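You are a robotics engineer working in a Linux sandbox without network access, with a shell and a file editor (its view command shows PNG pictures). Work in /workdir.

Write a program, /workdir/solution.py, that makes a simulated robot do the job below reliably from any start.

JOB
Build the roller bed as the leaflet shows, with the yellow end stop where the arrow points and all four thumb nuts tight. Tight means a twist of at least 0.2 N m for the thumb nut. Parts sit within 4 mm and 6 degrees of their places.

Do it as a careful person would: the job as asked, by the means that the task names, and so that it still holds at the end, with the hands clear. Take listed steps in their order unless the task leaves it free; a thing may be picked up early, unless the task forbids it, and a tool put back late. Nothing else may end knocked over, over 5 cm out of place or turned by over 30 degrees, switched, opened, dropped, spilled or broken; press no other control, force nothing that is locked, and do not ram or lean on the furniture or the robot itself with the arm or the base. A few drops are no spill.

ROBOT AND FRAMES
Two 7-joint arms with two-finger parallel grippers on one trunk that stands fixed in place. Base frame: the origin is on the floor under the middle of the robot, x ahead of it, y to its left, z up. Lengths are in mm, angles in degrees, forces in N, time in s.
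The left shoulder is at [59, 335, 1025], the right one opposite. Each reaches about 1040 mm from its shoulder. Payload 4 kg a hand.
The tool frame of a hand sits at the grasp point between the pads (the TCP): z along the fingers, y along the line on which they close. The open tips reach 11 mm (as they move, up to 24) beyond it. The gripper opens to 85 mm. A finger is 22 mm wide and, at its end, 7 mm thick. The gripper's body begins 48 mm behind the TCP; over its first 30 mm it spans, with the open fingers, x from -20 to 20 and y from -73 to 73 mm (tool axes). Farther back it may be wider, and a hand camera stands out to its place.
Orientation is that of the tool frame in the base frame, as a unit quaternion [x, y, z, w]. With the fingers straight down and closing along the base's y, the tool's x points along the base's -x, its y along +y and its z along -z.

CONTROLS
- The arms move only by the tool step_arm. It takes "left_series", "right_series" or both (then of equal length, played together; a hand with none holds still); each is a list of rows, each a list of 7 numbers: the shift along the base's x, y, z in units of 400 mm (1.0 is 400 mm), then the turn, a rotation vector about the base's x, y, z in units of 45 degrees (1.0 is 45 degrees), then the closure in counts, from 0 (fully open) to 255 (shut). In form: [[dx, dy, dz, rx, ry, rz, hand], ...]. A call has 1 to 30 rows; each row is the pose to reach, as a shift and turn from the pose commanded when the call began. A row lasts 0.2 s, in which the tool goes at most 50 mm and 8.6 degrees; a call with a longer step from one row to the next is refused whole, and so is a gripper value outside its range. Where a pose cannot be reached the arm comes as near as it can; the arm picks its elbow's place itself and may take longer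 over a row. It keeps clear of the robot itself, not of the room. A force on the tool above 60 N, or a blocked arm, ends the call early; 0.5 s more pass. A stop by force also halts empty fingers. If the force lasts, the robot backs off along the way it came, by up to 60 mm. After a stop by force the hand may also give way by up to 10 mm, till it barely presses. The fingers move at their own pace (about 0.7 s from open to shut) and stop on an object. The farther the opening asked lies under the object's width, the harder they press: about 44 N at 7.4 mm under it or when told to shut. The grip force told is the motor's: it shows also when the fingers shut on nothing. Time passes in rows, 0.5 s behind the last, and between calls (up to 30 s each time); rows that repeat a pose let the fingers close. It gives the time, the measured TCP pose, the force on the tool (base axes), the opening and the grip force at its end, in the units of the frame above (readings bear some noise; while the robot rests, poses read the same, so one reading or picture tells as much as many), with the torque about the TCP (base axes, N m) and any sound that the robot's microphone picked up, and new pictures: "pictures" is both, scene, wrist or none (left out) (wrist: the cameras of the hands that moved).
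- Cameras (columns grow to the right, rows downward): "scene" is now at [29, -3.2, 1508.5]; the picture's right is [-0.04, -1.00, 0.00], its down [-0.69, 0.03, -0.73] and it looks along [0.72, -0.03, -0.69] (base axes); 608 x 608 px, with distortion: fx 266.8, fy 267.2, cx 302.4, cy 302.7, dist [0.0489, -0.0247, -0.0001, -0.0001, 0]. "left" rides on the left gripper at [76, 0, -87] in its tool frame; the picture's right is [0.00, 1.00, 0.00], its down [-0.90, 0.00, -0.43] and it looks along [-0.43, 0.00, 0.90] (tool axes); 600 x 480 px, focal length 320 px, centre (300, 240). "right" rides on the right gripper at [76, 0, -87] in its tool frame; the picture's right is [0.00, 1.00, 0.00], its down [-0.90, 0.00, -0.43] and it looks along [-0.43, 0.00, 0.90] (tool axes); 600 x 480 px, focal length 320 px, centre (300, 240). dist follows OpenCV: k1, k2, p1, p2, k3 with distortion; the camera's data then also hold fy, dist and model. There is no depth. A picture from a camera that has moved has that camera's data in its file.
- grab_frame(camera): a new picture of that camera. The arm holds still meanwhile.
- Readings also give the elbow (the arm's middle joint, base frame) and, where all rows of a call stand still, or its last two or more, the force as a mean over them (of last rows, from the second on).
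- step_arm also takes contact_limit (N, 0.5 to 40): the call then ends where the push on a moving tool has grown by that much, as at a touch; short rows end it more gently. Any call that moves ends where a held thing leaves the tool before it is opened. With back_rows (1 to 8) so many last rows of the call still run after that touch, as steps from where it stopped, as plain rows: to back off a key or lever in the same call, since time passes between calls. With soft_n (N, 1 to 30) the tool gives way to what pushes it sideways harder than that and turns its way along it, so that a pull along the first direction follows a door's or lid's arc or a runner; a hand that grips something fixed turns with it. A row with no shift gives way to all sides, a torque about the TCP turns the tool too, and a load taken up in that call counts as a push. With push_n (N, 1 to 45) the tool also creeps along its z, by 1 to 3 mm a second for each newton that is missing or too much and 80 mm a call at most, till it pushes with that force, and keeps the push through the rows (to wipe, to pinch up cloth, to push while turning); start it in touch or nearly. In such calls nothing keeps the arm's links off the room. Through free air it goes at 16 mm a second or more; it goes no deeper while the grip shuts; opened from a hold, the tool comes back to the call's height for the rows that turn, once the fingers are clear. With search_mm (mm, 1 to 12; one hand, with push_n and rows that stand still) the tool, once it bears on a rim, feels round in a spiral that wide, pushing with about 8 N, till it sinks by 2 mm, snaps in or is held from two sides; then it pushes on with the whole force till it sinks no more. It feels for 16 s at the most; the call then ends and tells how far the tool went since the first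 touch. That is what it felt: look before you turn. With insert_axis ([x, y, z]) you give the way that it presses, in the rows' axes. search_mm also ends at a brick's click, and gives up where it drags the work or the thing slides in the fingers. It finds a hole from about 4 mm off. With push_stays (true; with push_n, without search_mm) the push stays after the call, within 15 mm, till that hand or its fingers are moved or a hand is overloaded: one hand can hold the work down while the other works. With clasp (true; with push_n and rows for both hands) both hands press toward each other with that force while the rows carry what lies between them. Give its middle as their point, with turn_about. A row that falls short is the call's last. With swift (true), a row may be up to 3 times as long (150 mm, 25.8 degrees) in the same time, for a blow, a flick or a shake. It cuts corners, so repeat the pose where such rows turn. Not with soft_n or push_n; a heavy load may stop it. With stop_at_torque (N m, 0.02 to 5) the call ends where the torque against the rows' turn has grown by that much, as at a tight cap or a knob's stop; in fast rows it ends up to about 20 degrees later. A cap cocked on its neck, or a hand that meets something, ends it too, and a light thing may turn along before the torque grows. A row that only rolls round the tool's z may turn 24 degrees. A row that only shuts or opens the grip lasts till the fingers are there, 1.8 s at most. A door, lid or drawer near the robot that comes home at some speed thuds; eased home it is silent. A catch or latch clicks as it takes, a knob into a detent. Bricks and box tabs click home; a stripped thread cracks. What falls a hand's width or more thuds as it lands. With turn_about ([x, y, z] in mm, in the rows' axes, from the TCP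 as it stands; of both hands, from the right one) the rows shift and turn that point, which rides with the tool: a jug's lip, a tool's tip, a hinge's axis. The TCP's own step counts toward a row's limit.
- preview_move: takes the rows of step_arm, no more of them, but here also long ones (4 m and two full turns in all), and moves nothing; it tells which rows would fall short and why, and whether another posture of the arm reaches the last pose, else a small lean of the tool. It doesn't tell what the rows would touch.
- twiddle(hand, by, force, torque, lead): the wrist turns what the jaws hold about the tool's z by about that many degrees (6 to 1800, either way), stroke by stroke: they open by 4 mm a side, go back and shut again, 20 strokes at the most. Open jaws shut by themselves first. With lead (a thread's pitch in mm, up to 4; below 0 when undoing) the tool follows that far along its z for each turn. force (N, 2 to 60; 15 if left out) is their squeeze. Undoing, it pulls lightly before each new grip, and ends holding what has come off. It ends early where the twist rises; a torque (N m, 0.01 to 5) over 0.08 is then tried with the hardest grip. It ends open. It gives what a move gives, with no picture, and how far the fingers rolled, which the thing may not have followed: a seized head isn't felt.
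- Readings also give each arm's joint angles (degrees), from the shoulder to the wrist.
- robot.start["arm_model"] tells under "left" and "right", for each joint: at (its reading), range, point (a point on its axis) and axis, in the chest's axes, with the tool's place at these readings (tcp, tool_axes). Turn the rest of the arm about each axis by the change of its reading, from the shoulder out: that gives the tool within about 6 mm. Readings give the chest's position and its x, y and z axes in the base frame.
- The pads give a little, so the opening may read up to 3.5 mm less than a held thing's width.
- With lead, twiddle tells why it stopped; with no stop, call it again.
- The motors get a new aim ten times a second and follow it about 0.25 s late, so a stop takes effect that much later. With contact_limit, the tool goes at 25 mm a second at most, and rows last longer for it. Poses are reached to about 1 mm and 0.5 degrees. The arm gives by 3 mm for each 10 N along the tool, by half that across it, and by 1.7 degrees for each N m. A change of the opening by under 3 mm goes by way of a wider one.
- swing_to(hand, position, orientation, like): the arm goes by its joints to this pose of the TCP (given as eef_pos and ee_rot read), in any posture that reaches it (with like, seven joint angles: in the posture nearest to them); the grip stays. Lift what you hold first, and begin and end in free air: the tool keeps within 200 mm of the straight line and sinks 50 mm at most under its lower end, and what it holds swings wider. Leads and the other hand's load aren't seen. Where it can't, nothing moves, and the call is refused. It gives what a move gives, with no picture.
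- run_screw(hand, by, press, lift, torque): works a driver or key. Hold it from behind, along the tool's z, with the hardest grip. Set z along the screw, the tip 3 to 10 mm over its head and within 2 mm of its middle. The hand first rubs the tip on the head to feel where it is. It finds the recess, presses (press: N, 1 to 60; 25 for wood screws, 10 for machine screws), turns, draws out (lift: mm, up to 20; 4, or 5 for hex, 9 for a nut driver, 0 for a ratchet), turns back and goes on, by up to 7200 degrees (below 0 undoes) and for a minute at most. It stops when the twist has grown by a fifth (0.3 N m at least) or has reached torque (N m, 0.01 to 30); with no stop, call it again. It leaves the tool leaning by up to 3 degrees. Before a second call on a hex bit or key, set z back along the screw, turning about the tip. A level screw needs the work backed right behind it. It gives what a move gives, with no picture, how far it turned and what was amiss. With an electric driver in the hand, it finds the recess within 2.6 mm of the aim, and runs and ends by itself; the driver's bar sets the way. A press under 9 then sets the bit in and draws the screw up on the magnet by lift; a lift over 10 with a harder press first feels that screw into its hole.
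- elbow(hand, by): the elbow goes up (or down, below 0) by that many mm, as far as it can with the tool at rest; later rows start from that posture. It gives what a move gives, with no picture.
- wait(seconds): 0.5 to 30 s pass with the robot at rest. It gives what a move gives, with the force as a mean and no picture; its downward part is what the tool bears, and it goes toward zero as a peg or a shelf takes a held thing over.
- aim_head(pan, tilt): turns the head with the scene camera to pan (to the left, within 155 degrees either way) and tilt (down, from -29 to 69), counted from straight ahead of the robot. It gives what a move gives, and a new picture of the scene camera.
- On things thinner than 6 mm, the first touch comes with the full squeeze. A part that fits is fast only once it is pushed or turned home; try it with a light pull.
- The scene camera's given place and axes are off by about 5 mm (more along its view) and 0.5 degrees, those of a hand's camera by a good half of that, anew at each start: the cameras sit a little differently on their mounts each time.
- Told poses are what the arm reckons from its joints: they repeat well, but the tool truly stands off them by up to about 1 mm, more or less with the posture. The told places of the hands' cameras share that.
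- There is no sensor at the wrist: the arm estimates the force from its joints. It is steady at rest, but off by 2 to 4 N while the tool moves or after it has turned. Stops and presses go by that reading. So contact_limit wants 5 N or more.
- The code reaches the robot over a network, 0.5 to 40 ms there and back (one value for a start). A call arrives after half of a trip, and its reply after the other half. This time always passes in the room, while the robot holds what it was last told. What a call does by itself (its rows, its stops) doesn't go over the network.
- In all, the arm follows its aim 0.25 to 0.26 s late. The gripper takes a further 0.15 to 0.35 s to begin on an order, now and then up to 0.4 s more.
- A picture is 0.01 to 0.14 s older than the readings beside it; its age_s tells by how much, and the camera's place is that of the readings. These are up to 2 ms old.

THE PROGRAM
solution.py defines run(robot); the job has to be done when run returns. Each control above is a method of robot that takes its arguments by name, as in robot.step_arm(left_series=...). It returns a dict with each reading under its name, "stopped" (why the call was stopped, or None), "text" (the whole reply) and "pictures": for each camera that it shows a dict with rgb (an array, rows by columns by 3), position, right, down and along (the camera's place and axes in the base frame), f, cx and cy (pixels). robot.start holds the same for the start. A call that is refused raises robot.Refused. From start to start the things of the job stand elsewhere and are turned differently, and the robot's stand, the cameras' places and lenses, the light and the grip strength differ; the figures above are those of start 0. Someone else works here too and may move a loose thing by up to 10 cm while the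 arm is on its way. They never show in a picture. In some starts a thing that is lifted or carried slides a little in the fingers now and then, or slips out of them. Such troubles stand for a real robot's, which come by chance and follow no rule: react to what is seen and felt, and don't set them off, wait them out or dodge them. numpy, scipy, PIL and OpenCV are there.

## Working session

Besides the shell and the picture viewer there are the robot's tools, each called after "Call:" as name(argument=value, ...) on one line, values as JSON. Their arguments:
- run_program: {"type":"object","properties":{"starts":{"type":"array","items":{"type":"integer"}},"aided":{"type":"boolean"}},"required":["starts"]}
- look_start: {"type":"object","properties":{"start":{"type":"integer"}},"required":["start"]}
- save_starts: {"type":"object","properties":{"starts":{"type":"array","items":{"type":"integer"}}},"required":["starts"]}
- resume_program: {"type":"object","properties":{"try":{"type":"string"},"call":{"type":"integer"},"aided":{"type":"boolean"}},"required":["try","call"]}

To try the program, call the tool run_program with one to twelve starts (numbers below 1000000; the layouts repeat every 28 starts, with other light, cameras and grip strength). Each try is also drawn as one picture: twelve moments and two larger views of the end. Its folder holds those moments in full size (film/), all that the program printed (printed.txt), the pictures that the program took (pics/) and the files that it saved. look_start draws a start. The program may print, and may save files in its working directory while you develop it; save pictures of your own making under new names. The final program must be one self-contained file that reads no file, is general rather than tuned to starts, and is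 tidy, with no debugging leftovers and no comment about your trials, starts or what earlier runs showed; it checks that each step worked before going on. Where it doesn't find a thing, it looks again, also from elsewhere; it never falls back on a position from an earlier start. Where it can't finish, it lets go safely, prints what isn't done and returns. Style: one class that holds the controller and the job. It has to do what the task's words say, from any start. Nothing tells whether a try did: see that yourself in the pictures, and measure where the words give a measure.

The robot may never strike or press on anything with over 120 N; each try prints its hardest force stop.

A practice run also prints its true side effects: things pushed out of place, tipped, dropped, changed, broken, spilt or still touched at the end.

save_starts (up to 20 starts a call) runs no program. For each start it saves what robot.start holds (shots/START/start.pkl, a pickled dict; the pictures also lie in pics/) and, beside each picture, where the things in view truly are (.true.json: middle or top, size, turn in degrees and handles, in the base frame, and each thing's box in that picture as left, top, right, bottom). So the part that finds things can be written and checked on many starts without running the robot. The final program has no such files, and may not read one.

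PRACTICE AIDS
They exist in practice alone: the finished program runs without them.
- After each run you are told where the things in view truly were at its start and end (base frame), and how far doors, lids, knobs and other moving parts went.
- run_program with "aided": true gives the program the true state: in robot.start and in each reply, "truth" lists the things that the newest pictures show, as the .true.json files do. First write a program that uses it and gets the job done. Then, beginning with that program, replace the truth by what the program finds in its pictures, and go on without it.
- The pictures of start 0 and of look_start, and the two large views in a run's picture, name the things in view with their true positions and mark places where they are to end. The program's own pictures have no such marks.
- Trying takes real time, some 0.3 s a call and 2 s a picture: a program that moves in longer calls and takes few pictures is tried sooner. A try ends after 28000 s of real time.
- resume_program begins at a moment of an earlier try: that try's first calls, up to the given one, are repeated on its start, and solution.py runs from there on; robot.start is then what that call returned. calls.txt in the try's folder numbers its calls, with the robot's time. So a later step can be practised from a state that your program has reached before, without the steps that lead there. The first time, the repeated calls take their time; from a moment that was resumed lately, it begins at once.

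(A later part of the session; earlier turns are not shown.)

```bash
cd /workdir && cat src/c_job.py | sed -n 420,780p
```

```text
            self.track_base(view)
            if not self.measure([view], nut, np.array([3, 3, 4, 0.1, 0.1, 0.1])):
                raise RuntimeError("a nut isn't on its stud any more")
            gap = self.misfit(nut, seat)[:, 2].mean()
            self.note("gap", round(gap, 2), twist)
            if twist and gap < NUT_RUN / 2:
                return print(f"A nut is tight, with a twist of about {twist:.2f} N m.")
            if not self.move({hand: self.on_nut(nut, STROKE / 2)}, 5.0, contact_limit=14):
                raise RuntimeError("the fingers met something on their way to a nut")
            to_go, smooth = min(to_go, gap if gap > NUT_RUN / 2 else 0), True
            while smooth and to_go > STROKE_RUN + 0.5:
                to_go, smooth = to_go - STROKE_RUN, self.stroke(hand, nut)
            twist = smooth and self.twist(hand, nut)
            self.set_opening(hand, NUT + 5.0)
            self.move({hand: raised(self.aim[hand], 25)})
        raise RuntimeError("a nut doesn't get tight")

    # ------------------------------------------------------------ building parts in

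    def due(self):
        """The kind of part that the leaflet wants next."""
        return next(name for name, slots in self.open_slots.items() if slots)

    def goals(self, part):
        """Where a part may be built in now, as it lies; rollers fill the bed from its middle."""
        slots = self.open_slots[part.name] if part.posture is KINDS[self.due()].postures[0] else []
        if part.name == "roller":
            slots = [slot for slot in slots if abs(slot[0, 3]) == min(abs(other[0, 3]) for other in slots)]
        return [self.base.pose @ slot @ turn for slot in slots for turn in part.posture.turns]

    def build_in(self, hand, goal):
        part, slot = self.held[hand], inv(self.base.pose) @ goal
        self.seat(hand, slot)
        self.check_seated(hand, part, slot)
        self.finish(part)

    def way_in(self, parts):
        """The easiest way to build one of these parts in."""
        return self.easiest(self.ways(parts, parts[0].posture.grasps, self.goals(parts[0])))

    def install(self, way):
        self.pick(way)
        self.build_in(way.hand, way.goal)

    # ------------------------------------------------------------ putting parts down and righting them

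    def free_places(self, part, lie, keep_free=NOWHERE):
        """Poses with room for a part to lie in this posture, near where parts were laid out."""
        solids = [keep_free] + [other.model.solids @ inv(other.pose) for other in self.others(part)]
        rests = [place for name, place in self.laid_out if name == "roller"]
        if part.name == "roller":
            places = [place @ turn for place in rests for turn in lie.turns]
        else:
            solids += [ROLLER_REST @ inv(place) for place in rests]
            centred = pose(*-carry(lie.resting, part.model.skin)[:, :2].mean(0)) @ lie.resting
            places = [level(place) @ pose(x, y, 0, yaw) @ centred
                      for (name, place), x, y, yaw in product(self.laid_out, (0, 50, -50), (0, 12, -12), range(0, 360, 45))
                      if name in ("rail", "keeper", part.name)]
        solids = np.vstack(solids + [TABLE_EDGES])
        room = np.array([distances(carry(place, part.model.skin[::3]), solids).min() for place in places])
        return [place for place, gap in zip(places, room) if gap >= min(room.max() - 4, 20)]

    def put_down(self, hand, place):
        part = self.held[hand]
        self.travel(hand, self.over(hand, place, 20))
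        with suppress(RuntimeError):
            self.measure_held(self.look(hand), hand)
        self.move({hand: self.over(hand, place, -0.5)}, 4.0, contact_limit=10)
        self.release(hand)
        part.pose = place
        part.posture = max(KINDS[part.name].postures, key=lambda lie: lie.resting[2, :3] @ place[2, :3])
        part.stray = part.posture is not KINDS[part.name].postures[0]

    def put_away(self, hand):
        """Puts the held part down at the free place that is easiest to reach."""
        part = self.held[hand]
        _, place = cheapest([(self.strain(hand, self.over(hand, place, 50)), place) for place in self.free_places(part, part.posture)],
                            lambda place: self.crowding(part, self.over(hand, place, 0), part.width))
        if place is None:
            raise RuntimeError(f"there is no place to put the {part.name}")
        self.put_down(hand, place)

    def way_aside(self, part, places):
        return self.easiest(self.ways([part], part.posture.grasps, places, room=lambda *hand: self.crowding(part, *hand)))

    def shift(self, way):
        self.pick(way)
        self.put_down(way.hand, way.goal)

    def meetings(self, part):
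        """For a fallen bar: the hand that holds it out, its pose then, and the better posture in which the other takes it."""
        postures = KINDS[part.name].postures
        better = postures[:-1] if part.posture.resting[2, 2] < -0.9 else postures[:1]
        for (hand, side), yaw, lie in product(HANDS.items(), (0, 180), better):
            place = pose(*MEETING, roll=-45 * side) @ pose(yaw=yaw) @ inv(part.posture.frame)
            if (place @ lie.frame)[:3, 2] @ pose(roll=45 * side)[:3, 2] > 0.9:
                yield hand, place, lie

    def way_to_meeting(self, part):
        return self.easiest(way for hand, place, _ in self.meetings(part)
                            for way in self.ways([part], part.posture.grasps, [place], [hand]))

    def held_level(self, hand, place):
        """The tool pose that has the held part at a tilted place, but with the hand upright."""
        frame = self.held[hand].posture.frame
        return self.over(hand, level(place @ frame) @ inv(frame), place[2, 3] - TABLE)

    def hand_over(self, way):
        """Gives a fallen bar a quarter turn: one hand holds it out tilted, the other takes it and builds it in or puts it down."""
        giver, part = way.hand, way.part
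        taker, = HANDS.keys() - {giver}
        lie = next(lie for _, place, lie in self.meetings(part) if np.allclose(place, way.goal))
        self.pick(way)
        self.travel(giver, self.held_level(giver, way.goal))
        self.glide(giver, self.over(giver, way.goal, 0))
        self.measure_held(self.look(giver), giver)
        along = np.array([[0, 0, 15], [0, 0, -50]])
        theirs = carry(inv(part.grip), along)[:, 0]
        _, grasp = cheapest([(grasp.dislike + self.strain(taker, part.pose @ grasp.pose), grasp) for grasp in lie.grasps],
                            lambda grasp: 3 * max(70 - abs(carry(grasp.pose, along)[:, 0] - theirs).min(), 0))
        if not grasp:
            raise RuntimeError(f"the {part.name} can't be handed over")
        self.opening[taker] = grasp.width + 16.0
        self.glide(taker, pose(*60 * (part.pose @ lie.frame)[:3, 2]) @ part.pose @ grasp.pose)
        self.move({taker: part.pose @ grasp.pose}, 5.0, contact_limit=14)
        self.close_on(taker, part.name, grasp.width)
        away = pose(*70 * (part.pose @ part.posture.frame)[:3, 2])
        self.held[giver], self.held[taker] = None, part
        self.set_opening(giver, part.width + 16.0)
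        part.grip, part.width, part.posture = inv(grasp.pose), grasp.width, lie
        self.glide(giver, away @ self.aim[giver])
        self.make_way(taker)
        self.glide(taker, self.held_level(taker, way.goal))
        _, goal = cheapest([(self.strain(taker, self.over(taker, goal, 50)), goal) for goal in self.goals(part)])
        if goal is None:
            self.put_away(taker)
        else:
            self.build_in(taker, goal)

    def rake_in(self, part):
        """Draws a part that no grasp reaches toward the nearer shoulder, with the fingers leaning over it."""
        hand = "left" if part.pose[1, 3] > 0 else "right"
        ahead, aside, _ = part.pose[:3, 3] - SHOULDER * [1, HANDS[hand], 1]
        ray = pose(*part.pose[:2, 3], TABLE, np.degrees(np.arctan2(aside, ahead)))
        points = carry(inv(ray) @ part.pose, part.model.skin)
        start = points[abs(points[:, 1]) < 20, 0].max() + 40
        end = min(EASY_REACH - np.hypot(ahead, aside), -30)
        self.make_way(hand)
        self.opening[hand] = 14.0
        behind, drawn = (ray @ tool_pose(x, 0, 12, lean=40) @ pose(z=-fingertip(14)) for x in (start, end))
        self.travel(hand, raised(behind, 50))
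        if self.move({hand: behind}, 5.0, contact_limit=10):
            self.move({hand: drawn}, 5.0, contact_limit=10)
        self.parts = self.others(part)
        raise RuntimeError(f"the {part.name} lay out of reach and had to be drawn in")

    def recover(self, part):
        """Builds in a part that has fallen or been moved, or else brings it a step nearer to lying upright and handy."""
        self.detours += 1
        if self.detours > 2 * PATIENCE:
            raise LookupError(f"no way is found to pick the {part.name} up")
        way = self.way_in([part])
        if way:
            return self.install(way)
        postures, places, better = KINDS[part.name].postures, self.free_places(part, part.posture), []
        if part.name == "nut":
            better = [self.free_places(part, lie) for lie in postures if lie.resting[2, 2] > part.posture.resting[2, 2]]
        elif part.posture is not postures[0]:
            way = self.way_to_meeting(part)
            if way:
                return self.hand_over(way)
            better = [[place for place in places if self.way_to_meeting(SimpleNamespace(**{**vars(part), "pose": place}))]]
        for choice in [*better, places]:
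            way = self.way_aside(part, choice)
            if way:
                return self.shift(way)
        return self.rake_in(part)

    # ------------------------------------------------------------ bringing the far studs within reach

    def stud_reach(self, base_pose):
        """How far an arm must stretch to work upright over the worst stud."""
        studs = carry(base_pose, STUDS + [0, 0, 45])
        return max(min(norm(self.stretch(hand, tool_pose(*stud))) for hand in HANDS) for stud in studs)

    def plan_slide(self):
        """The shortest slide of the base that brings all studs within reach, and the parts that are in its way.

        So is a part that would be penned in between the base and the table's edge."""
        now, options = self.base.pose, []
        skew = heading(now) % 180 - 90
        for aside, share in product((0, 12, -12, 25, -25), (0.5, 1)):
            goal = pose(0, aside) @ now @ pose(yaw=-share * skew)
            while self.stud_reach(goal) > EASY_REACH + 5:
                goal = pose(-3) @ goal
            swept = np.vstack([KINDS["base"].model.solids @ inv(now @ nudge(done * offset(now, goal)))
                               for done in (0.25, 0.5, 0.75, 1)])
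            swept = np.r_[swept, KINDS["base"].model.solids[:1] @ inv(pose(-100) @ goal)]
            gaps = [(distances(carry(part.pose, part.model.skin), swept).min(), part)
                    for part in self.others(self.base)]
            cost = norm((goal - now)[:2, 3]) + sum(150 if gap < 6 else 2 * max(20 - gap, 0) for gap, _ in gaps)
            options.append((cost, goal, swept, [part for gap, part in gaps if gap < 6]))
        return min(options, key=lambda option: option[0])[1:]

    def slide_base(self):
        """Draws the base toward the robot by a rail or a keeper that sits on it."""
        goal, swept, in_the_way = self.plan_slide()
        self.note("slide", self.base.pose[:3, 3].round(), goal[:3, 3].round(), round(heading(goal)), [p.name for p in in_the_way])
        for part in in_the_way:
            self.shift(self.way_aside(part, self.free_places(part, part.posture, swept)))
        handle = "rail" if self.seated[-1][0] == "rail" else "keeper"
        handles = [SimpleNamespace(**{**vars(grasp), "pose": slot @ grasp.pose})
                   for name, slot in self.seated if name == handle for grasp in KINDS[name].postures[0].grasps]
        way = self.easiest(self.ways([self.base], handles, [goal]))
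        self.take_hold(way)
        hand, grasp = way.hand, way.grasp.pose
        self.move({hand: goal @ grasp}, 5.0)
        give = np.clip((self.aim[hand] - self.measured(hand))[:2, 3], -15, 15)
        self.move({hand: pose(*give) @ self.aim[hand]}, 5.0)
        self.base.pose = level(self.measured(hand) @ inv(grasp))
        self.move({hand: self.base.pose @ grasp}, 5.0)
        self.set_opening(hand, way.grasp.width + 16)
        self.glide(hand, raised(self.aim[hand], 90))
        self.track_base(self.look(hand))
        self.slides += 1

    # ------------------------------------------------------------ taking stock

    def examine(self, name, middle):
        """Looks at a spot from four sides, and adds the part of this kind if one lies there."""
        hand, views = "left" if middle[1] > -20 else "right", []
        self.make_way(hand)
        self.opening[hand] = 85.0
        for back, aside in ((40, 0), (50, 115), (150, 0), (50, -115)):
            tool = tool_pose(max(middle[0] - back, 480), np.clip(middle[1] + aside, -560, 560), TABLE + 170, lean=27)
            self.travel(hand, self.within_reach(hand, tool))
            views.append(self.look(hand))
        half_length, suspects = KINDS[name].model.half_length, []
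        for supports in (LEVELS, slopes(half_length)):
            suspects += self.suspects(views, name, supports, middle, 35 + half_length / 3)
            _, proof, part = max(suspects, key=lambda entry: entry[0], default=(0, 0, None))
            if proof > 0.85:
                break
        self.note("examine", name, middle.round(), round(proof, 2), *([figures(part.pose).round(1)] if part else []))
        if proof > KINDS[name].proof + 0.15:
            part.posture = max(KINDS[name].postures, key=lambda lie: lie.resting[2, :3] @ part.pose[2, :3])
            part.stray = True
            self.parts.append(part)

    def hunt(self, name, views):
        """Examines the spots where the pictures most likely show a missing part."""
        suspects = [entry for view in views for entry in self.suspects([view], name, LEVELS, view.pose[:2, 3] + [150, 0], 280)]
        examined = []
        for *_, part in sorted(suspects, key=lambda entry: -entry[0]):
            middle = part.pose[:2, 3]
            if self.missing(name) and len(examined) < 3 and all(norm(middle - other) > 35 for other in examined):
                self.note("suspect", name, np.round(_, 2), figures(part.pose).round())
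                examined.append(middle)
                self.examine(name, middle)

    def find_base_again(self, views):
        """Looks for the base round where it was. Tells whether it was found."""
        was, base = level(self.base.pose), self.base
        guesses = [was] + [guess for view in views for guess in self.likely_poses(
            view, base.model, pose(z=TABLE), np.ones_like(view.image[..., 0]), was[:2, 3], 130, 2)]
        fits = []
        for guess in guesses:
            base.pose = guess @ pose(yaw=180 * (guess[:3, 0] @ was[:3, 0] < 0))
            self.fit(views, [(base, LYING)])
            fits.append((self.agreement(views, base), base.pose))
        proof, best = max(fits, key=lambda entry: entry[0])
        base.pose = best if proof > KINDS["base"].proof else was
        self.note("base again", np.round([f[0] for f in fits], 2), offset(was, base.pose).round(1))
        return base.pose is best

    def views_of_base(self):
        """Pictures from the first lookout that shows the base."""
        for place in LOOKOUTS:
            views = self.overview(place)
            if not self.base:
                self.survey(views)
            if self.find_base_again(views) if self.base else self.loose("base"):
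                return views
        raise LookupError("the base is nowhere to be seen")

    def take_stock(self):
        """Finds where everything is; what isn't where it was is hunted for from several lookouts."""
        self.unfold()
        views = self.views_of_base()
        if not self.base:
            self.base, = self.loose("base")
            self.calibrate(views)
            self.laid_out = [(part.name, part.pose) for part in self.others(self.base)]
        else:
            for part in self.others(self.base):
                nearest = min(views, key=lambda view: norm((view.pose - part.pose)[:3, 3]))
                was = part.pose
                if not self.measure([nearest], part, LYING) or norm(offset(was, part.pose)[:3]) > 5:
                    self.parts = self.others(part)
        for place, name in product(LOOKOUTS, self.open_slots):
            if self.missing(name):
                self.hunt(name, self.overview(place))

    def let_go(self, hand):
        """Puts down what a hand holds, and lifts the hand clear."""
        part = self.held[hand]
        if part:
            with suppress(RuntimeError):
                if self.move({hand: raised(self.aim[hand], 45)}, 5.0, contact_limit=20):
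                    self.put_away(hand)
        if self.held[hand]:
            self.held[hand], self.parts = None, self.others(part)
            self.move({hand: raised(self.aim[hand], TABLE - self.aim[hand][2, 3])}, 5.0, contact_limit=10)
        self.set_opening(hand, min(self.reading[hand + "_width"] + 8, 85))
        for _ in range(2):
            self.move({hand: raised(self.aim[hand], max(TABLE + 170 - self.aim[hand][2, 3], 0))})

    # ------------------------------------------------------------ the job

    def advance(self):
        """Does the next thing: fallen parts come first, then the leaflet's next step."""
        name = self.due()
        strays = [part for part in self.parts if part.stray]
        placed = [part for part in self.loose(name) if self.slot_index(part) is not None]
        handle = self.seated and self.seated[-1][0] != "roller"
        if placed:
            self.finish(placed[0])
        elif strays:
            self.recover(strays[0])
        elif handle and self.slides < 3 and self.stud_reach(self.base.pose) > EASY_REACH + 20:
            self.slide_base()
        elif self.loose(name):
            self.install(self.way_in(self.loose(name)))
        else:
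            raise LookupError(f"a {name} is nowhere to be seen")

    def build(self):
        """Does the job; after a setback it lets go, takes stock and goes on."""
        while any(self.open_slots.values()) and self.setbacks < PATIENCE:
            try:
                self.take_stock()
                while any(self.open_slots.values()):
                    self.advance()
            except (RuntimeError, ValueError, self.robot.Refused) as setback:
                print(f"Setback: {setback}.")
                self.note("SETBACK", setback)
                self.setbacks += 1
            except LookupError as loss:
                print(f"Giving up: {loss}.")
                self.setbacks = PATIENCE
            for hand in HANDS:
                with suppress(RuntimeError, ValueError, self.robot.Refused):
                    self.let_go(hand)
        undone = [f"{len(slots)} x {name}" for name, slots in self.open_slots.items() if slots]
        print("Not done: " + ", ".join(undone) if undone else "The roller bed is built and its four nuts are tight.")
```

```bash
cd /workdir && cat src/b_vision.py; cat src/dev.py; cat src/script.py; cat mk.sh; cat dv.py
```

```text
class RollerBedBuilder:
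    def __init__(self, robot):
        self.robot = robot
        self.reading = robot.start
        self.aim = {hand: self.measured(hand) for hand in HANDS}
        self.opening = dict.fromkeys(HANDS, 85.0)
        self.held = dict.fromkeys(HANDS)
        self.mounts = {hand: SimpleNamespace(pose=np.eye(4)) for hand in HANDS}
        self.parts = []      # the base, with all that is built onto it, and the loose parts
        self.base = None
        self.seated = []     # names and slots of what is built onto the base
        self.laid_out = []   # names and poses of the parts as they were first found
        self.slides = 0      # of the base
        self.setbacks = 0    # since a part was last built in
        self.detours = 0     # moves spent on fallen parts since then
        self.open_slots = {name: list(KINDS[name].slots) for name in KINDS if name != "base"}

    # ------------------------------------------------------------ measuring in pictures

    def view_of(self, hand, picture):
        camera = pose(*picture["position"])
        camera[:3, :3] = Rotation.from_matrix(np.c_[picture["right"], picture["down"], picture["along"]]).as_matrix()
        image = cv2.GaussianBlur((np.asarray(picture["rgb"], np.float32) / 255) ** 0.7, (0, 0), 0.7)
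        red, green, blue = np.log(image + 0.02).transpose(2, 0, 1)
        tints = {"red": np.minimum(red + blue - 2 * green - 0.15, red - blue) / 0.2,
                 "yellow": (2 * green - red - blue - 0.05) / 0.15, "blue": (blue - red - 0.25) / 0.15}
        return SimpleNamespace(
            pose=camera, mount=self.mounts[hand], tool=self.measured(hand),
            opening=self.reading[hand + "_width"], held=self.held[hand],
            image=image, tints={name: cv2.dilate(np.clip(tint, 0, 1), None) for name, tint in tints.items()},
            grain=np.median(norm(np.diff(image, axis=1), axis=2)), focal=picture["f"],
            centre=np.array([picture["cx"], picture["cy"]]) - 0.5)

    def look(self, hand):
        view = self.view_of(hand, self.robot.grab_frame(camera=hand)["pictures"][hand])
        if self.held[hand]:
            self.held[hand].pose = view.tool @ self.held[hand].grip
        return view

    @staticmethod
    def pixels(view, points):
        seen = carry(inv(view.pose @ view.mount.pose), points)
        return (seen[..., :2] / np.maximum(seen[..., 2:], 1) * view.focal + view.centre).astype(np.float32)

    def others(self, part):
        return [other for other in self.parts if other is not part]

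    def in_sight(self, view, part, points):
        """Which of these points of a part are in the picture, with nothing in front of them."""
        points = carry(part.pose, points)
        inside = (abs(self.pixels(view, points) - view.centre) < view.centre - 5).all(1)
        margin = np.array([0, 0, 0, 1.5])
        solids = [part.model.solids @ inv(part.pose), (gripper_solids(view.opening) - margin) @ inv(view.tool)]
        solids += [(other.model.solids - margin * (other is view.held)) @ inv(other.pose) for other in self.others(part)]
        inside[inside] = ~hidden(points[inside], (view.pose @ view.mount.pose)[:3, 3], np.vstack(solids))
        return inside

    def visible_edges(self, view, part):
        eye = (inv(part.pose) @ view.pose @ view.mount.pose)[:3, 3]
        return part.model.edges[self.in_sight(view, part, outline(part.model.edges, eye))]

    def match(self, view, part, edges, reach):
        """Looks across each edge sample for the edge in the picture, within reach pixels.

        Gives how far off it lies, how clear it is (0 to 1), and how a step of the part and a step
        of the camera would move the sample."""
        placed = inv(view.pose @ view.mount.pose) @ part.pose
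        points = outline(edges, inv(placed)[:3, 3])
        seen = carry(placed, points)
        plane = np.cross(seen, edges[:, 3:6] @ placed[:3, :3].T)
        plane /= norm(plane[:, :2], axis=1, keepdims=True) + 1e-9
        across = plane[:, None, None, :2]
        steps = np.arange(-reach - 1, reach + 1.01, 0.5)
        grid = (self.pixels(view, carry(part.pose, points))[:, None, None] + steps[:, None, None] * across
                + np.array([[-1], [0], [1]]) * across[..., ::-1] * [1, -1])
        profile = cv2.remap(view.image, grid.reshape(len(edges), -1, 2).astype(np.float32), None, cv2.INTER_LINEAR,
                            borderMode=cv2.BORDER_REPLICATE).reshape(len(edges), -1, 3, 3).mean(2)
        slope = norm(profile[:, 2:] - profile[:, :-2], axis=2)
        before, middle, after, steps = slope[:, :-2], slope[:, 1:-1], slope[:, 2:], steps[2:-2]
        peaks = middle * (middle >= before) * (middle > after)
        best = np.arange(len(edges)), (np.sqrt(peaks) * np.exp(-(steps / reach) ** 2)).argmax(1)
        bend = np.minimum(before[best] - 2 * middle[best] + after[best], -1e-6)
        miss = steps[best[1]] + np.clip(0.25 * (before[best] - after[best]) / bend, -0.5, 0.5)
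        pull = plane * view.focal / seen[:, 2:]
        part_pull = pull @ placed[:3, :3]
        return SimpleNamespace(miss=miss, clear=np.clip((peaks[best] - 0.003 - view.grain) / 0.025, 0, 1),
                               by_part=np.c_[part_pull, np.radians(np.cross(points, part_pull))],
                               by_camera=-np.c_[pull, np.radians(np.cross(seen, pull))])

    def fit(self, views, loose, reaches=(6, 4, 3, 2, 2)):
        """Adjusts the poses of parts, camera mounts or views till the parts' edges meet those in the pictures.

        loose pairs each of these things with how far its pose may be off."""
        column = {id(thing): slice(6 * i, 6 * i + 6) for i, (thing, _) in enumerate(loose)}
        first = [thing.pose for thing, _ in loose]
        axes = block_diag(*[thing.posture.frame[:3, :3] if hasattr(thing, "model") else np.eye(3)
                            for thing, _ in loose for _ in ("shift", "turn")])
        stiffness = axes * np.concatenate([slack for _, slack in loose]) ** -2.0 @ axes.T
        sightings = [(view, part, self.visible_edges(view, part))
                     for view in views for part, _ in loose if hasattr(part, "model")]
        for reach in reaches:
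            normal = stiffness.copy()
            drive = stiffness @ np.concatenate([offset(thing.pose, was) for (thing, _), was in zip(loose, first)])
            for view, part, edges in sightings:
                if len(edges) < 5:
                    continue
                found = self.match(view, part, edges, reach)
                weight = found.clear / (1 + (found.miss / (0.25 * reach)) ** 2) * 5 / reach ** 2
                effect = np.zeros((len(edges), len(drive)))
                effect[:, column[id(part)]] = found.by_part
                for thing in (view, view.mount):
                    if id(thing) in column:
                        effect[:, column[id(thing)]] = found.by_camera
                normal += effect.T @ (effect * weight[:, None])
                drive += effect.T @ (weight * found.miss)
            step = np.linalg.solve(normal, drive)
            for thing, _ in loose:
                thing.pose = thing.pose @ nudge(step[column[id(thing)]])

    def edges_met(self, view, part):
        """A part's visible edge samples, and how surely the picture has an edge at each."""
        edges = self.visible_edges(view, part)
        if len(edges) < 10:
            return edges, np.zeros(len(edges))
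        found = self.match(view, part, edges, 2)
        return edges, (abs(found.miss) < 1.2) * np.minimum(2 * found.clear, 1)

    def agreement(self, views, part):
        """How well the pictures bear out a part's pose, 0 to 1: by its lengthwise edges, its other edges and its colour."""
        edges, met = map(np.concatenate, zip(*[self.edges_met(view, part) for view in views]))
        if len(edges) < 10:
            return 0.0
        lengthwise = abs(edges[:, 3]) > 0.8
        score = np.sqrt(np.prod([(met[group].sum() + 1) / (group.sum() + 2.5) for group in (lengthwise, ~lengthwise)]))
        if part.model.colour:
            spots = carry(part.pose, part.model.paint)[None]
            tint = [cv2.remap(view.tints[part.model.colour], self.pixels(view, spots), None, cv2.INTER_LINEAR) for view in views]
            score *= min(1.0, 0.4 + 2 * np.mean(tint))
        return score

    # ------------------------------------------------------------ finding parts

    def unexplained(self, view):
        """A mask that hides the edges of the known parts in a picture."""
        mask = np.ones(view.image.shape[:2], np.uint8)
        for part in self.parts:
            edges = self.visible_edges(view, part)
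            points = outline(edges, (inv(part.pose) @ view.pose @ view.mount.pose)[:3, 3])
            strokes = np.stack([points + s * 5 * edges[:, 3:6] for s in SIGNS], 1)
            cv2.polylines(mask, list(self.pixels(view, carry(part.pose, strokes)).round().astype(np.int32)), False, 0, 3)
        return mask.astype(np.float32)

    def likely_poses(self, view, model, resting, mask, middle, span, count):
        """Where, within span of a middle, the outline of a part that rests so best matches the picture."""
        cell, bins = 2.0, 12
        above = carry(inv(resting), np.array([0, 0, 1e5]))
        points, along = outline(model.edges, above), model.edges[:, 3:6] @ resting[:3, :3].T
        keep = ~hidden(points, above, model.solids) & (abs(along[:, 2]) < 0.5)
        lengthwise = abs(model.edges[keep, 3]) > 0.8
        weights = 1 / np.where(lengthwise, lengthwise.sum(), (~lengthwise).sum())
        weights /= weights.sum()
        bearings = np.degrees(np.arctan2(along[keep, 1], along[keep, 0]))
        points = carry(resting, points[keep])
        size = norm(points[:, :2], axis=1).max()
        rim, inner = int(size / cell) + 2, int(span / cell)
        axis = np.arange(-inner - rim, inner + rim + 1) * cell

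        def from_above(image, height):
            grid = np.stack(np.broadcast_arrays(middle[0] + axis[:, None], middle[1] + axis, height), -1)
            return cv2.remap(image, self.pixels(view, grid), None, cv2.INTER_LINEAR, borderMode=cv2.BORDER_REPLICATE)

        def edge_maps(height):
            flat = from_above(view.image, height)
            by_x, by_y = cv2.Sobel(flat, -1, 0, 1, scale=0.125), cv2.Sobel(flat, -1, 1, 0, scale=0.125)
            slopes = [norm(by_y * np.cos(a) - by_x * np.sin(a), axis=2)
                      for a in np.linspace(0, np.pi, bins, endpoint=False, dtype=np.float32)]
            fresh = from_above(mask, height)
            return [cv2.dilate(np.clip((slopes[i] - 2 * slopes[i - bins // 2] - 0.004) / 0.03, 0, 1) * fresh, None)
                    for i in range(bins)]

        def gather(maps, places, yaw, shares):
            total = np.zeros((2 * inner + 1,) * 2, np.float32)
            cells = np.rint(carry(pose(yaw=yaw), places)[:, :2] / cell).astype(int) + rim
            for image, (i, j), share in zip(maps, cells, shares):
                total += float(share) * image[i:i + len(total), j:j + len(total)]
            return total

        levels = np.round(points[:, 2] / 4)
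        answers = {level: edge_maps(points[levels == level, 2].mean()) for level in set(levels)}
        paint = carry(resting, model.paint)
        tint = cv2.dilate(from_above(view.tints[model.colour], paint[:, 2].mean()), None) if model.colour else None
        best, best_yaw = np.zeros((2, 2 * inner + 1, 2 * inner + 1), np.float32)
        for yaw in np.arange(0, 360, np.degrees(2.5 * cell / size)):
            ways = np.rint((bearings + yaw) / 180 * bins).astype(int) % bins
            score = gather([answers[level][way] for level, way in zip(levels, ways)], points, yaw, weights)
            if model.colour:
                score *= 0.5 + gather([tint] * len(paint), paint, yaw, [0.5 / len(paint)] * len(paint))
            best_yaw[score > best] = yaw
            np.maximum(best, score, out=best)
        best = cv2.GaussianBlur(best, (0, 0), 0.6)
        for _ in range(count):
            i, j = np.unravel_index(best.argmax(), best.shape)
            yield pose(middle[0] + axis[rim + i], middle[1] + axis[rim + j], 0, best_yaw[i, j]) @ resting
            best[max(i - 4, 0):i + 5, max(j - 4, 0):j + 5] = 0

    def mind_notches(self, view, part):
        """Turns the pose of a rail round if the picture shows the notches on its other side, and mends a miscount of them."""
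        if part.posture is not KINDS["rail"].postures[0]:
            return
        spots = np.array([[x + dx, s * 7.0, RAIL] for s in SIGNS for x in NOTCHES for dx in (-13, 0, 13)])
        colours = cv2.remap(view.image, self.pixels(view, carry(part.pose, spots))[None], None, cv2.INTER_LINEAR)
        before, notch, after = colours.reshape(2, 6, 3, 3).transpose(2, 0, 1, 3)
        shown = self.in_sight(view, part, spots).reshape(2, 6, 3).all((0, 2))
        open_side, closed_side = norm(before + after - 2 * notch, axis=2) @ shown
        self.note("notches", round(open_side, 2), round(closed_side, 2), shown.sum())
        if closed_side > open_side:
            part.pose = part.pose @ pose(yaw=180)
        found, scores = part.pose, {}
        for shift in NOTCHES[:5] - NOTCHES[2]:
            part.pose = found @ pose(shift)
            scores[shift] = self.agreement([view], part) - 0.04 * (shift != 0)
        part.pose = found @ pose(max(scores, key=scores.get))

    def overlaps(self, part):
        """Whether a part would take up room that a known one has."""
        points = carry(part.pose, part.model.edges[:, :3])
        solids = np.vstack([other.model.solids @ inv(other.pose) for other in self.others(part)] + [NOWHERE])
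        return np.mean(distances(points, solids) < 4) > 0.3

    def guesses(self, view, name, postures, supports, *where):
        """Postures and poses in which the picture may show a part of a kind that lies on one of these supports."""
        mask = self.unexplained(view)
        for lie, support in product(postures, supports):
            for guess in self.likely_poses(view, KINDS[name].model, raised(support @ lie.resting, TABLE), mask, *where):
                for yaw in (0, 180) if name in ("base", "rail") else (0,):
                    yield lie, guess @ lie.frame @ pose(yaw=yaw) @ inv(lie.frame)

    def spot(self, views, name, lie, guess, slack):
        """The part that comes of fitting a guess to the pictures."""
        part = SimpleNamespace(name=name, model=KINDS[name].model, posture=lie, pose=guess, stray=False)
        self.fit(views, [(part, slack)], (4, 3, 3, 2, 2) if len(views) == 1 else (12, 8, 6, 4, 3, 2, 2))
        self.mind_notches(views[0], part)
        return part

    def survey(self, views):
        """Adds the parts that the pictures show as they are laid out."""
        for name in ("base", "nut", "stop", "keeper", "rail", "roller"):
            upright, rest, found = KINDS[name].postures[0], KINDS[name].rest, []
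            for view in views if self.missing(name) else []:
                for guess in self.guesses(view, name, [upright], [pose(z=rest)], view.pose[:2, 3] + [170, 0], 270, 6):
                    part = self.spot([view], name, *guess, LYING * [1, 1, 8, 1, 1, 1])
                    found.append((self.agreement([view], part), part))
            for score, part in sorted(found, key=lambda entry: -entry[0]):
                part.pose = raised(level(part.pose) @ upright.resting, rest)
                if score > 0.55 and self.missing(name) and not self.overlaps(part):
                    self.note("search", name, round(score, 2), part.pose[:3, 3].round(1), round(heading(part.pose), 1), self.missing(name))
                    self.parts.append(part)

    def suspects(self, views, name, supports, middle, span):
        """Fallen or moved parts that the pictures may show, each with the weight of the unexplained edges that speak for it."""
        masks, postures = [self.unexplained(view) for view in views], KINDS[name].postures
        guesses = list(self.guesses(views[0], name, postures, supports, middle, span, 2))
        guesses += [(postures[0], raised(self.base.pose @ slot, height)) for slot in self.open_slots[name] for height in (0, 12)
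                    if norm((self.base.pose @ slot)[:2, 3] - middle) < span]
        for guess in guesses:
            part, weight = self.spot(views, name, *guess, FALLEN if len(views) > 1 else FALLEN / 4), 0.0
            for view, mask in zip(views, masks):
                edges, met = self.edges_met(view, part)
                points = outline(edges, (inv(part.pose) @ view.pose @ view.mount.pose)[:3, 3])
                columns, rows = self.pixels(view, carry(part.pose, points)).round().astype(int).T
                weight += (met - 0.4) @ (mask[rows, columns] * np.where(abs(edges[:, 3]) > 0.8, 0.3, 1))
            proof, (x, y) = self.agreement(views, part), part.pose[:2, 3]
            lowest = carry(part.pose, part.model.skin)[:, 2].min()
            if weight > 0 and TABLE - 6 < lowest < TABLE + 80 and WORKSPACE[0] < x < WORKSPACE[1] and abs(y) < WORKSPACE[2]:
                yield weight * proof, proof, part

    def loose(self, name):
        return [part for part in self.parts if part.name == name]

    def missing(self, name):
        return (1 if name == "base" else len(self.open_slots[name])) - len(self.loose(name))

    def calibrate(self, views):
        """Finds how the cameras sit on the hands, from the parts seen from above and from two sides."""
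        parts = [(part, LYING * [1, 1, 0.2, 0.2, 0.2, 1]) for part in self.parts]
        mounts = [(mount, MOUNT) for mount in self.mounts.values()]
        self.fit(views, parts + mounts, (6, 6, 4, 3, 2))
        for yaw in (-70, 70):
            views += self.side_views(yaw)
            self.fit(views, parts + mounts + [(view, TOLD) for view in views], (8, 6, 4, 3, 2, 2))
            self.note("mounts", *[offset(np.eye(4), m.pose).round(2) for m in self.mounts.values()])

    def side_views(self, yaw):
        self.move({hand: tool_pose(650, self.base.pose[1, 3] + side * 155, TABLE + 150, yaw)
                   for hand, side in HANDS.items()})
        return [self.look(hand) for hand in HANDS]

    def measure(self, views, part, slack, reaches=(5, 4, 3, 2, 2), guesses=()):
        """Fits one part to pictures; if they don't bear it out, the part keeps its pose."""
        was = best = part.pose
        top = KINDS[part.name].proof
        for count, guess in enumerate([was, *guesses]):
            part.pose = guess
            self.fit(views, [(part, slack)], reaches)
            score = self.agreement(views, part) - (count > 0) * (0.04 + 0.008 * norm(offset(was, guess)))
            if score > top:
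                top, best = score, part.pose
            if top > 0.75:
                break
        part.pose = best
        self.note("measure", part.name, round(top, 2), count, offset(was, part.pose).round(2))
        return best is not was

    def track_base(self, view):
        """Corrects the base's pose by a close picture, which may show little of it."""
        was = level(self.base.pose)
        fits = []
        for slack, reaches in ((STEADY, (4, 3, 2, 2)), (LYING, (12, 8, 6, 4, 3, 2))):
            self.base.pose = was
            self.fit([view], [(self.base, slack)], reaches)
            _, met = self.edges_met(view, self.base)
            fits.append(((met.sum() + 5) / (len(met) + 5) - 0.1 * len(fits), self.base.pose))
        share, self.base.pose = max(fits, key=lambda entry: entry[0])
        self.note("base", len(met), np.round([f[0] for f in fits], 2), offset(was, self.base.pose).round(2))
        if share < 0.4:
            self.base.pose = was
            raise RuntimeError("the base isn't where it was")


import pickle, traceback, os, time
np.set_printoptions(precision=2, suppress=True, linewidth=200)
class Counter:
    def __init__(s, robot, n=0): s.r = robot; s.n = n; s.start = robot.start; s.Refused = robot.Refused; s.last = None
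    def __getattr__(s, k):
        f = getattr(s.r, k)
        def g(**a):
            s.n += 1; s.last = f(**a)
            if k in ('twiddle',): LOG.write(f'{s.n} {k} {a} -> {[l for l in s.last["text"].split(chr(10)) if not l.startswith(("left_","right_","chest","head"))]} {[q for q in s.last if not q.startswith(("left_","right_"))]}\n')
            return s.last
        return g
FULL={'base':'roller bed base','rail':'notched rail','keeper':'keeper strip','roller':'roller','stop':'end stop','nut':'thumb nut'}
class Dev(RollerBedBuilder):
    def note(s, *a, hands=(), view=None, part=None):
        l = s.reading; x = ''
        for h in hands:
            x += f" | {h[0]} {figures(s.aim[h]).round(1)[:5]} e{(figures(s.measured(h))-figures(s.aim[h])).round(1)} F{l[h+'_contact_force']} T{l[h+'_wrist_torque']} w{l[h+'_width']} J{[round(j) for j in l[h+'_joint angles']]}"
        if hands and l['stopped']: x += ' STOP ' + str(l['stopped'])
        if hands and 'sound' in l['text'].lower(): x += ' SOUND ' + ' '.join(t for t in l['text'].split('\n') if 'sound' in t.lower())
        LOG.write(f"{s.robot.n} t{l['clock']:.0f} " + ' '.join(map(str, a)) + x + '\n'); LOG.flush()
        if view is not None: s.shots.setdefault(view.n, []).append(pickle.dumps((part.name, part.pose, a)))
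    def look(s, hand):
        v = super().look(hand); v.n = s.robot.n
        pic = s.robot.last['pictures'][hand]
        pickle.dump(dict(pic=pic, hand=hand, truth=s.robot.last.get('truth'), state=s.state()), open(f'v{v.n:04d}.pkl', 'wb'))
        return v
    def state(s): return {k: v for k, v in s.__dict__.items() if k not in ('robot', 'shots')} | {'reading': {k: v for k, v in s.reading.items() if k != 'pictures'}}
    def truth(s, name, near):
        t = [t for t in s.robot.last.get('truth', []) if t['name'] == FULL[name]]
        if t:
            t = min(t, key=lambda t: norm(np.array(t['centre'][:2]) - near)); s.note('TRUTH', name, t['centre'], t['yaw'], t['tilt'], t['foot_top_z'])
    def examine(s, name, middle):
        super().examine(name, middle); s.truth(name, middle)
    def finish(s, part):
        super().finish(part); s.checkpoint(part.name)
    def take_stock(s):
        s.checkpoint('stock'); super().take_stock(); s.checkpoint('stocked')
    def checkpoint(s, name):
        s.note('CHECKPOINT', name); pickle.dump(s.state(), open(f'c{s.robot.n:04d}.pkl', 'wb'))
def relink(j):
    for p in j.parts:
        p.posture = max(KINDS[p.name].postures, key=lambda lie: lie.resting[2, :3] @ p.posture.resting[2, :3])
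        if p.name != 'base': p.model = KINDS[p.name].model
def run(robot):
    global LOG
    LOG = open('log.txt', 'w'); t0 = time.time()
    j = Dev(Counter(robot)); j.shots = {}; j.run_name = None; START = int(os.getcwd().split('start')[-1]) if 'start' in os.getcwd() else None; print(os.getcwd()) if START is None else 0
    for name, call in RESUME:
        state = pickle.load(open(f'/workdir/runs/{name}/c{call:04d}.pkl', 'rb'))
        if abs(state['reading']['clock'] - robot.start['clock']) < 3 and norm(np.subtract(state['reading']['left_eef_pos'], robot.start.get('left_eef_pos', state['reading']['left_eef_pos']))) < 2:
            j.__dict__.update(state); j.robot.n = call; j.run_name = name; relink(j)
    try: script(j)
    except Exception: LOG.write(traceback.format_exc()); print(traceback.format_exc()[-300:])
    LOG.write(f'real {time.time()-t0:.0f}\n'); LOG.close()
RESUME=[]
def script(j): j.build()
cd /workdir; cat src/a_models.py src/b_vision.py src/c_job.py src/dev.py src/script.py > solution.py; python3 -c "import ast;ast.parse(open('solution.py').read())"
import pickle,sys,time
exec(open('/workdir/src/a_models.py').read()); exec(open('/workdir/src/b_vision.py').read()+open('/workdir/src/c_job.py').read())
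from vis import L
from lay import things
np.set_printoptions(precision=2,suppress=True,linewidth=160)
NAMES={'roller bed base':'base','notched rail':'rail','keeper strip':'keeper','roller':'roller','end stop':'stop','thumb nut':'nut'}
def draw(job,view,parts,scale=2,grip=True):
    im=cv2.resize((np.clip(view.image,0,1)*255).astype(np.uint8)[:,:,::-1],None,fx=scale,fy=scale,interpolation=cv2.INTER_CUBIC)
    for part in parts:
        e=job.visible_edges(view,part)
        if len(e)<1: continue
        m=job.match(view,part,e,2)
        eye=(inv(part.pose)@view.pose@view.mount.pose)[:3,3]
        uv=job.pixels(view,carry(part.pose,outline(e,eye)))
        for q,o,c in zip(uv,m.miss,m.clear):
            cv2.circle(im,tuple((((q+.5)*scale-.5)*16).astype(int)),16,(0,255,0) if c>.3 and abs(o)<.7 else (0,200,255) if c>.3 and abs(o)<1.2 else (0,0,255),-1,cv2.LINE_AA,4)
    return im
class Off(RollerBedBuilder):
    def __init__(s): pass
    def note(s,*a,**k):
        if s.loud: print(*a)
def load(run,n,loud=False):
    d=pickle.load(open(f'/workdir/runs/{run}/v{n:04d}.pkl','rb')); j=Off(); j.__dict__.update(d['state']); j.loud=loud
    return j,j.view_of(d['hand'],d['pic']),d
def relink(j):
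    for p in j.parts:
        if hasattr(p,'posture'): p.posture = max(KINDS[p.name].postures, key=lambda lie: lie.resting[2, :3] @ p.posture.resting[2, :3])
        else: p.posture=KINDS[p.name].postures[0]; p.stray=False
        if p.name != 'base': p.model = KINDS[p.name].model
_load=load
def load(run,n,loud=False):
    j,v,d=_load(run,n,loud); relink(j); return j,v,d
```

```bash
cd /workdir && W=260 ./lg 036_start143 960 1030 | cut -c1-260 | tail -75
```

```text
960 t1427 move | l [722.5 116. 817.8 -75. 0. ] e[0.5 -1.2 1.2 0.1 -0. 0.3] F[2.9, -0.7, 0.2] w24.8
961 t1428 move | l [722.5 116. 817.8 -81. 0. ] e[0.4 -1.2 1.2 0.2 -0.2 0.3] F[2.7, -0.7, 0.5] w24.8
962 t1429 move | l [722.5 116. 817.8 -87. 0. ] e[0.3 -1.1 1.2 0.2 -0.2 0.3] F[3.1, -1.0, 0.2] w24.8
963 t1430 move | l [722.5 116. 817.8 -93. 0. ] e[0.3 -1.1 1.1 0.1 -0.2 0.4] F[4.2, -2.6, 0.8] w24.8
964 t1431 move | l [722.5 116. 817.7 -99. 0. ] e[0.2 -1.2 1.2 0.1 0. 0.2] F[3.0, -2.1, 0.1] w24.8
965 t1432 move | l [722.5 116. 817.7 -105. 0. ] e[0.2 -1.1 1.2 0.1 0. 0.2] F[0.5, -3.3, -0.6] w24.8
966 t1433 move | l [722.5 116. 817.7 -111. 0. ] e[0.1 -1.1 1.2 -0.1 -0. 0.3] F[0.7, -3.2, 0.4] w24.8
967 t1434 move | l [722.5 116. 817.7 -117. 0. ] e[-0. -1. 1.2 -0.1 -0. 0.3] F[0.6, -3.3, 0.5] w24.8
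968 t1434 move | l [722.5 116. 817.7 -123. 0. ] e[-0. -1. 1.2 -0. 0. 0.2] F[0.8, -3.0, -0.3] w24.8
969 t1435 move | l [722.5 116. 817.7 -129. 0. ] e[-0. -0.9 1.2 -0.1 0. 0.3] F[1.3, -2.9, -0.5] w24.8
970 t1436 move | l [722.5 116. 817.6 -135. 0. ] e[-0. -0.9 1.5 0.2 -0.1 0.2] F[1.3, -3.8, -0.3] w24.8
970 t1436 twists [-0.04 0.02 0.05 -0.03 0.04 -0.08 0.12 -0.05 -0.07 -0.07 0.12 -0.04 -0.04 0.1 0.07 -0.08 0.01 -0.03 0.03 0.04 0.02 0.05 -0.02 0.17 -0.06 0.07 -0.1 -0.02 0.14 0.09 0.04 0. -0.01
971 t1437 grip | l [722.5 116. 817.6 -135. 0. ] e[-0. 0.2 1.4 0.2 -0.1 0.2] F[0.8, -1.2, 0.2] w31.2
972 t1438 move | l [722.5 116. 842.6 -135. 0. ] e[-0.2 -0.1 2.3 0.2 -0.1 0.2] F[-0.1, 0.8, -0.1] w31.2
973 t1440 move | l [722.5 116. 866.4 -135. 0. ] e[-0.2 -0. 2.5 0.2 0. 0.3] F[-0.1, -0.3, 1.1] w38.5
974 t1441 move | l [722.5 116. 866.4 -135. 0. ] e[0.1 0.5 -0.8 -0.2 -0. -0.3] F[0.6, 0.0, 0.9] w38.5
975 t1447 move | l [722.5 116. 866.4 83.9 0. ] e[0.2 0.5 -0.6 -0.2 0.1 -0.3] F[-1.5, 1.4, 0.9] w38.5
976 t1450 move | l [722.5 116. 866.4 135. 0. ] e[0.2 0.2 0.4 -0.1 0.1 -0.1] F[-0.5, 0.2, -0.5] w38.5
977 t1451 move | l [722.5 116. 853.4 135. 0. ] e[0.6 -0.6 0.2 -0.1 0.1 -0.1] F[0.6, -0.2, 0.3] w38.5
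978 t1451 base 276 [0.83 0.72] [-0.06 0.04 0.34 0.01 -0. 0.07]
978 t1451 measure nut 0.89 0 [-0.2 0.09 -0.75 -0. -0. 0. ]
978 t1451 gap -0.21 None
979 t1454 move | l [722.3 116.1 817.6 135. 0. ] e[-0. 0.1 -0.2 -0.1 0.1 -0.1] F[-0.2, 0.8, -0.5] w38.5
980 t1455 move | l [722.3 116.1 817.6 131. 0. ] e[0.2 -0.2 -0.9 -0. 0.1 -0. ] F[-0.9, 0.7, -1.2] w38.5
981 t1456 move | l [722.3 116.1 817.6 135. 0. ] e[0.2 -0.2 -1.1 -0.2 0.1 -0. ] F[-0.1, 0.6, -1.2] w38.5
982 t1457 move | l [722.3 116.1 817.6 131. 0. ] e[0.2 -0.1 -0.1 -0.3 0.1 -0. ] F[-0.5, 0.8, -0.3] w38.5
983 t1458 move | l [722.3 116.1 817.6 135. 0. ] e[0.3 -0. -0.9 -0.2 0.1 -0. ] F[-1.3, 0.9, -1.0] w38.5
984 t1460 grip | l [722.3 116.1 817.6 135. 0. ] e[-0. -0.2 -0.9 -0.2 0.1 -0. ] F[-2.1, 0.5, 0.3] w25.2
985 t1460 move | l [722.3 116.1 817.6 129. 0. ] e[0.1 -0.2 -0.9 0.2 0.1 -0. ] F[0.1, -0.2, -0.4] w25.2
986 t1461 move | l [722.3 116.1 817.6 123. 0. ] e[0.2 -0.2 -0.9 0.3 0.1 -0.1] F[0.2, 0.3, -0.4] w25.2
987 t1462 move | l [722.3 116.1 817.6 117. 0. ] e[0.2 -0.1 -0.9 0.4 0.1 -0.1] F[0.7, 1.3, 0.1] w25.2
988 t1463 move | l [722.3 116.1 817.6 111. 0. ] e[0.3 -0.1 -0.9 0.4 0.1 -0.1] F[0.7, 2.2, -0.4] w25.2
989 t1464 move | l [722.3 116.1 817.6 105. 0. ] e[0.4 -0. -0.9 0.6 0. -0. ] F[0.7, 2.6, -0.2] w25.2
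990 t1465 move | l [722.3 116.1 817.5 99. 0. ] e[0.4 0.3 -0.8 0.6 0. 0. ] F[0.5, 0.6, 0.9] w25.2
991 t1466 move | l [722.3 116.1 817.5 93. 0. ] e[0.5 0.5 -0.9 0.6 -0.2 -0. ] F[-2.2, 3.2, -0.3] w26.0
992 t1467 move | l [722.3 116.1 817.5 87. 0. ] e[0.6 -0.5 -0.9 0.2 0.1 -0.1] F[0.4, 1.6, 1.4] w26.8
993 t1468 move | l [722.3 116.1 817.5 81. 0. ] e[0.4 -0.8 -0.9 -0. 0.2 -0.3] F[1.9, -0.4, -0.6] w26.8
994 t1469 move | l [722.3 116.1 817.5 75. 0. ] e[0.6 0.3 -1.1 0.2 0.2 -0.3] F[-1.7, 0.6, 0.6] w26.8
995 t1470 move | l [722.3 116.1 817.5 69. 0. ] e[0.9 0.7 -1.1 0.1 0.1 -0.3] F[1.9, 1.9, 1.1] w26.5
996 t1471 move | l [722.3 116.1 817.4 63. 0. ] e[0.8 -0.4 -0.9 0. -0.1 -0.5] F[3.2, 1.1, 1.3] w26.0
997 t1472 move | l [722.3 116.1 817.4 57. 0. ] e[0.1 -1.5 -0.8 0.1 0. -0.3] F[-3.4, -1.0, 1.1] w24.8
998 t1473 move | l [722.3 116.1 817.4 51. 0. ] e[0.8 -0.4 -0.8 0.7 0.1 -0.5] F[-0.7, -0.5, 1.7] w25.5
999 t1474 move | l [722.3 116.1 817.4 45. 0. ] e[1.5 0.2 -0.7 0.5 0.1 -0.2] F[1.3, -2.0, 1.3] w26.5
1000 t1475 move | l [722.3 116.1 817.4 39. 0. ] e[1.9 0.4 -0.8 0.5 -0.1 -0.4] F[1.4, -0.4, 1.5] w26.8
1001 t1476 move | l [722.3 116.1 817.4 33. 0. ] e[1.5 -0. -0.8 0.4 -0. -0.4] F[1.2, 0.0, 0.6] w26.8
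1002 t1476 move | l [722.3 116.1 817.3 27. 0. ] e[0.8 -0.5 -0.8 0.2 0.3 -0.3] F[1.0, 0.6, 0.1] w26.8
1003 t1477 move | l [722.3 116.1 817.3 21. 0. ] e[0.4 -0.8 -0.8 0.1 0.1 -0.3] F[-1.0, -2.2, 0.2] w26.5
1004 t1478 move | l [722.3 116.1 817.3 15. 0. ] e[0.7 -0.6 -0.7 -0.1 -0.2 -0.5] F[2.1, -1.0, 1.4] w25.5
1005 t1479 move | l [722.3 116.1 817.3 9. 0. ] e[0.7 -0.7 -0.7 0.3 0.2 -0.1] F[-0.6, -1.4, -0.2] w25.2
1006 t1480 move | l [722.3 116.1 817.3 3. 0. ] e[0.4 -0.6 -0.8 0.4 0.1 -0.3] F[-2.4, -1.4, -0.9] w26.0
1007 t1481 move | l [722.3 116.1 817.3 -3. 0. ] e[0.5 -0.6 -0.8 0.3 -0.1 -0.3] F[2.0, 0.2, 0.8] w26.5
1008 t1482 move | l [722.3 116.1 817.2 -9. 0. ] e[0.5 -0.6 -0.7 0.4 -0.1 -0.3] F[-2.7, -0.6, 0.9] w26.8
1009 t1484 move | l [722.3 116.1 817.2 -15. 0. ] e[0.6 -0.5 -0.8 0.8 -0.1 -0.5] F[-1.9, -0.5, -1.5] w26.8
1009 t1484 twists [-0.09 -0.04 -0.07 -0.1 0.07 0.17 0.13 0.25 0.38 0.3 0.39 0.09 -0.02 0.08 -0.04 0.01 0.11 0.35 0.27 0.26 0.28 0.17 0.02 -0.04 0.25 0.28 0.24 0.24 0.36] 0.14 0.42 23.8 TIGHT
1010 t1485 grip | l [722.3 116.1 817.2 -15. 0. ] e[1. 1.7 -1.3 0.5 -0.1 -0.5] F[-1.2, 5.4, -3.6] w30.0
1011 t1486 move | l [722.3 116.1 842.2 -15. 0. ] e[-2.9 3.8 -25.6 0.6 1.4 -0.2] F[3.3, 4.4, -11.1] w29.5
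1012 t1488 move | l [722.3 116.1 866.4 -15. 0. ] e[-7.6 9.9 -50.1 1.6 2.8 0.4] F[-4.8, 4.1, -3.5] w37.2 STOP row 2 (left hand): the arm was blocked (hand on something outside)
1012 t1488 SETBACK the left hand was stopped: row 2 (left hand): the arm was blocked (hand on something outside)
1013 t1490 grip | l [714.7 126. 816.3 -13.4 2.8] e[1. 3.5 -1.2 0.2 -0.2 -0.3] F[-3.0, 5.9, -3.0] w44.5
1014 t1491 move | l [714.7 126. 910. -13.4 2.8] e[-13.2 10.3 -93.8 1.2 6.3 0.4] F[-5.7, 2.8, -4.8] w44.8 STOP row 4 (left hand): the arm was blocked (hand on something outside)
1015 t1496 move | l [701.5 136.3 910. -12.3 9.1] e[-14.6 6. -93.1 1.2 4.9 0.7] F[-3.3, 4.5, -1.9] w44.8 STOP row 4 (left hand): the arm was blocked (hand on something outside)
1016 t1497 grip | r [520. -430. 1000. 0. -10.] e[0.2 0. -0.3 0.2 0.2 0.1] F[-1.3, -1.0, 1.3] w46.0
1017 t1498 move | r [520. -430. 1000. 0. -10.] e[0.2 0. -0.3 0.2 0.2 0.1] F[-1.2, -1.0, 1.4] w46.0
1018 t1499 move | r [520. -430. 1000. 0. -10.] e[0.2 0. -0.3 0.2 0.2 0.1] F[-1.1, -0.9, 1.3] w46.0
1018 t1499 CHECKPOINT stock
1021 t1509 move | l [530. 250. 1110. 0. -27.] e[-0.2 0.1 -0.1 -0.2 0.2 0.1] F[-0.5, 2.7, 0.5] w84.8 | r [530. -290. 1110. 0. -27.] e[-0.3 0.2 -0.1 0.4 0.1 -0.1] F[-0.2, -0.8, -0.6] w84.8
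1023 t1509 base again [0.39 0.89 0.63 0.89 0.68] [-10.7 -17.8 1.1 0. 0. 6.6]
1023 t1509 measure nut 0.55 0 [0. 0. 0. -0. -0. 0.]
1024 t1515 move | l [530. 250. 1110. 0. -27.] e[-0.2 0. -0.2 -0.2 0.2 0.1] F[-1.3, 2.9, 1.2] w84.8 | r [530. -290. 1110. 0. -27.] e[-0.3 0.2 -0.1 0.4 0.1 -0.1] F[0.2, -0.5, -0.7] w84.8
1026 t1515 suspect nut [7.93 0.76] [687. 136. 789. -85. -1. 0.]
1027 t1521 move | r [520. -430. 1000. 0. -10.] e[-0.4 -0.4 -0.3 -0.1 0. 0.2] F[1.4, -0.8, -1.6] w84.8
1028 t1523 move | l [647.3 136.3 910. 0. -27. ] e[0.2 0.3 -0.2 -0.1 0. 0. ] F[-1.6, 1.4, 1.9] w84.8
1030 t1525 move | l [637.3 251.3 910. 0. -27. ] e[0.5 0.7 0.7 -0.1 -0.1 0. ] F[0.2, 1.7, -0.3] w84.8
```

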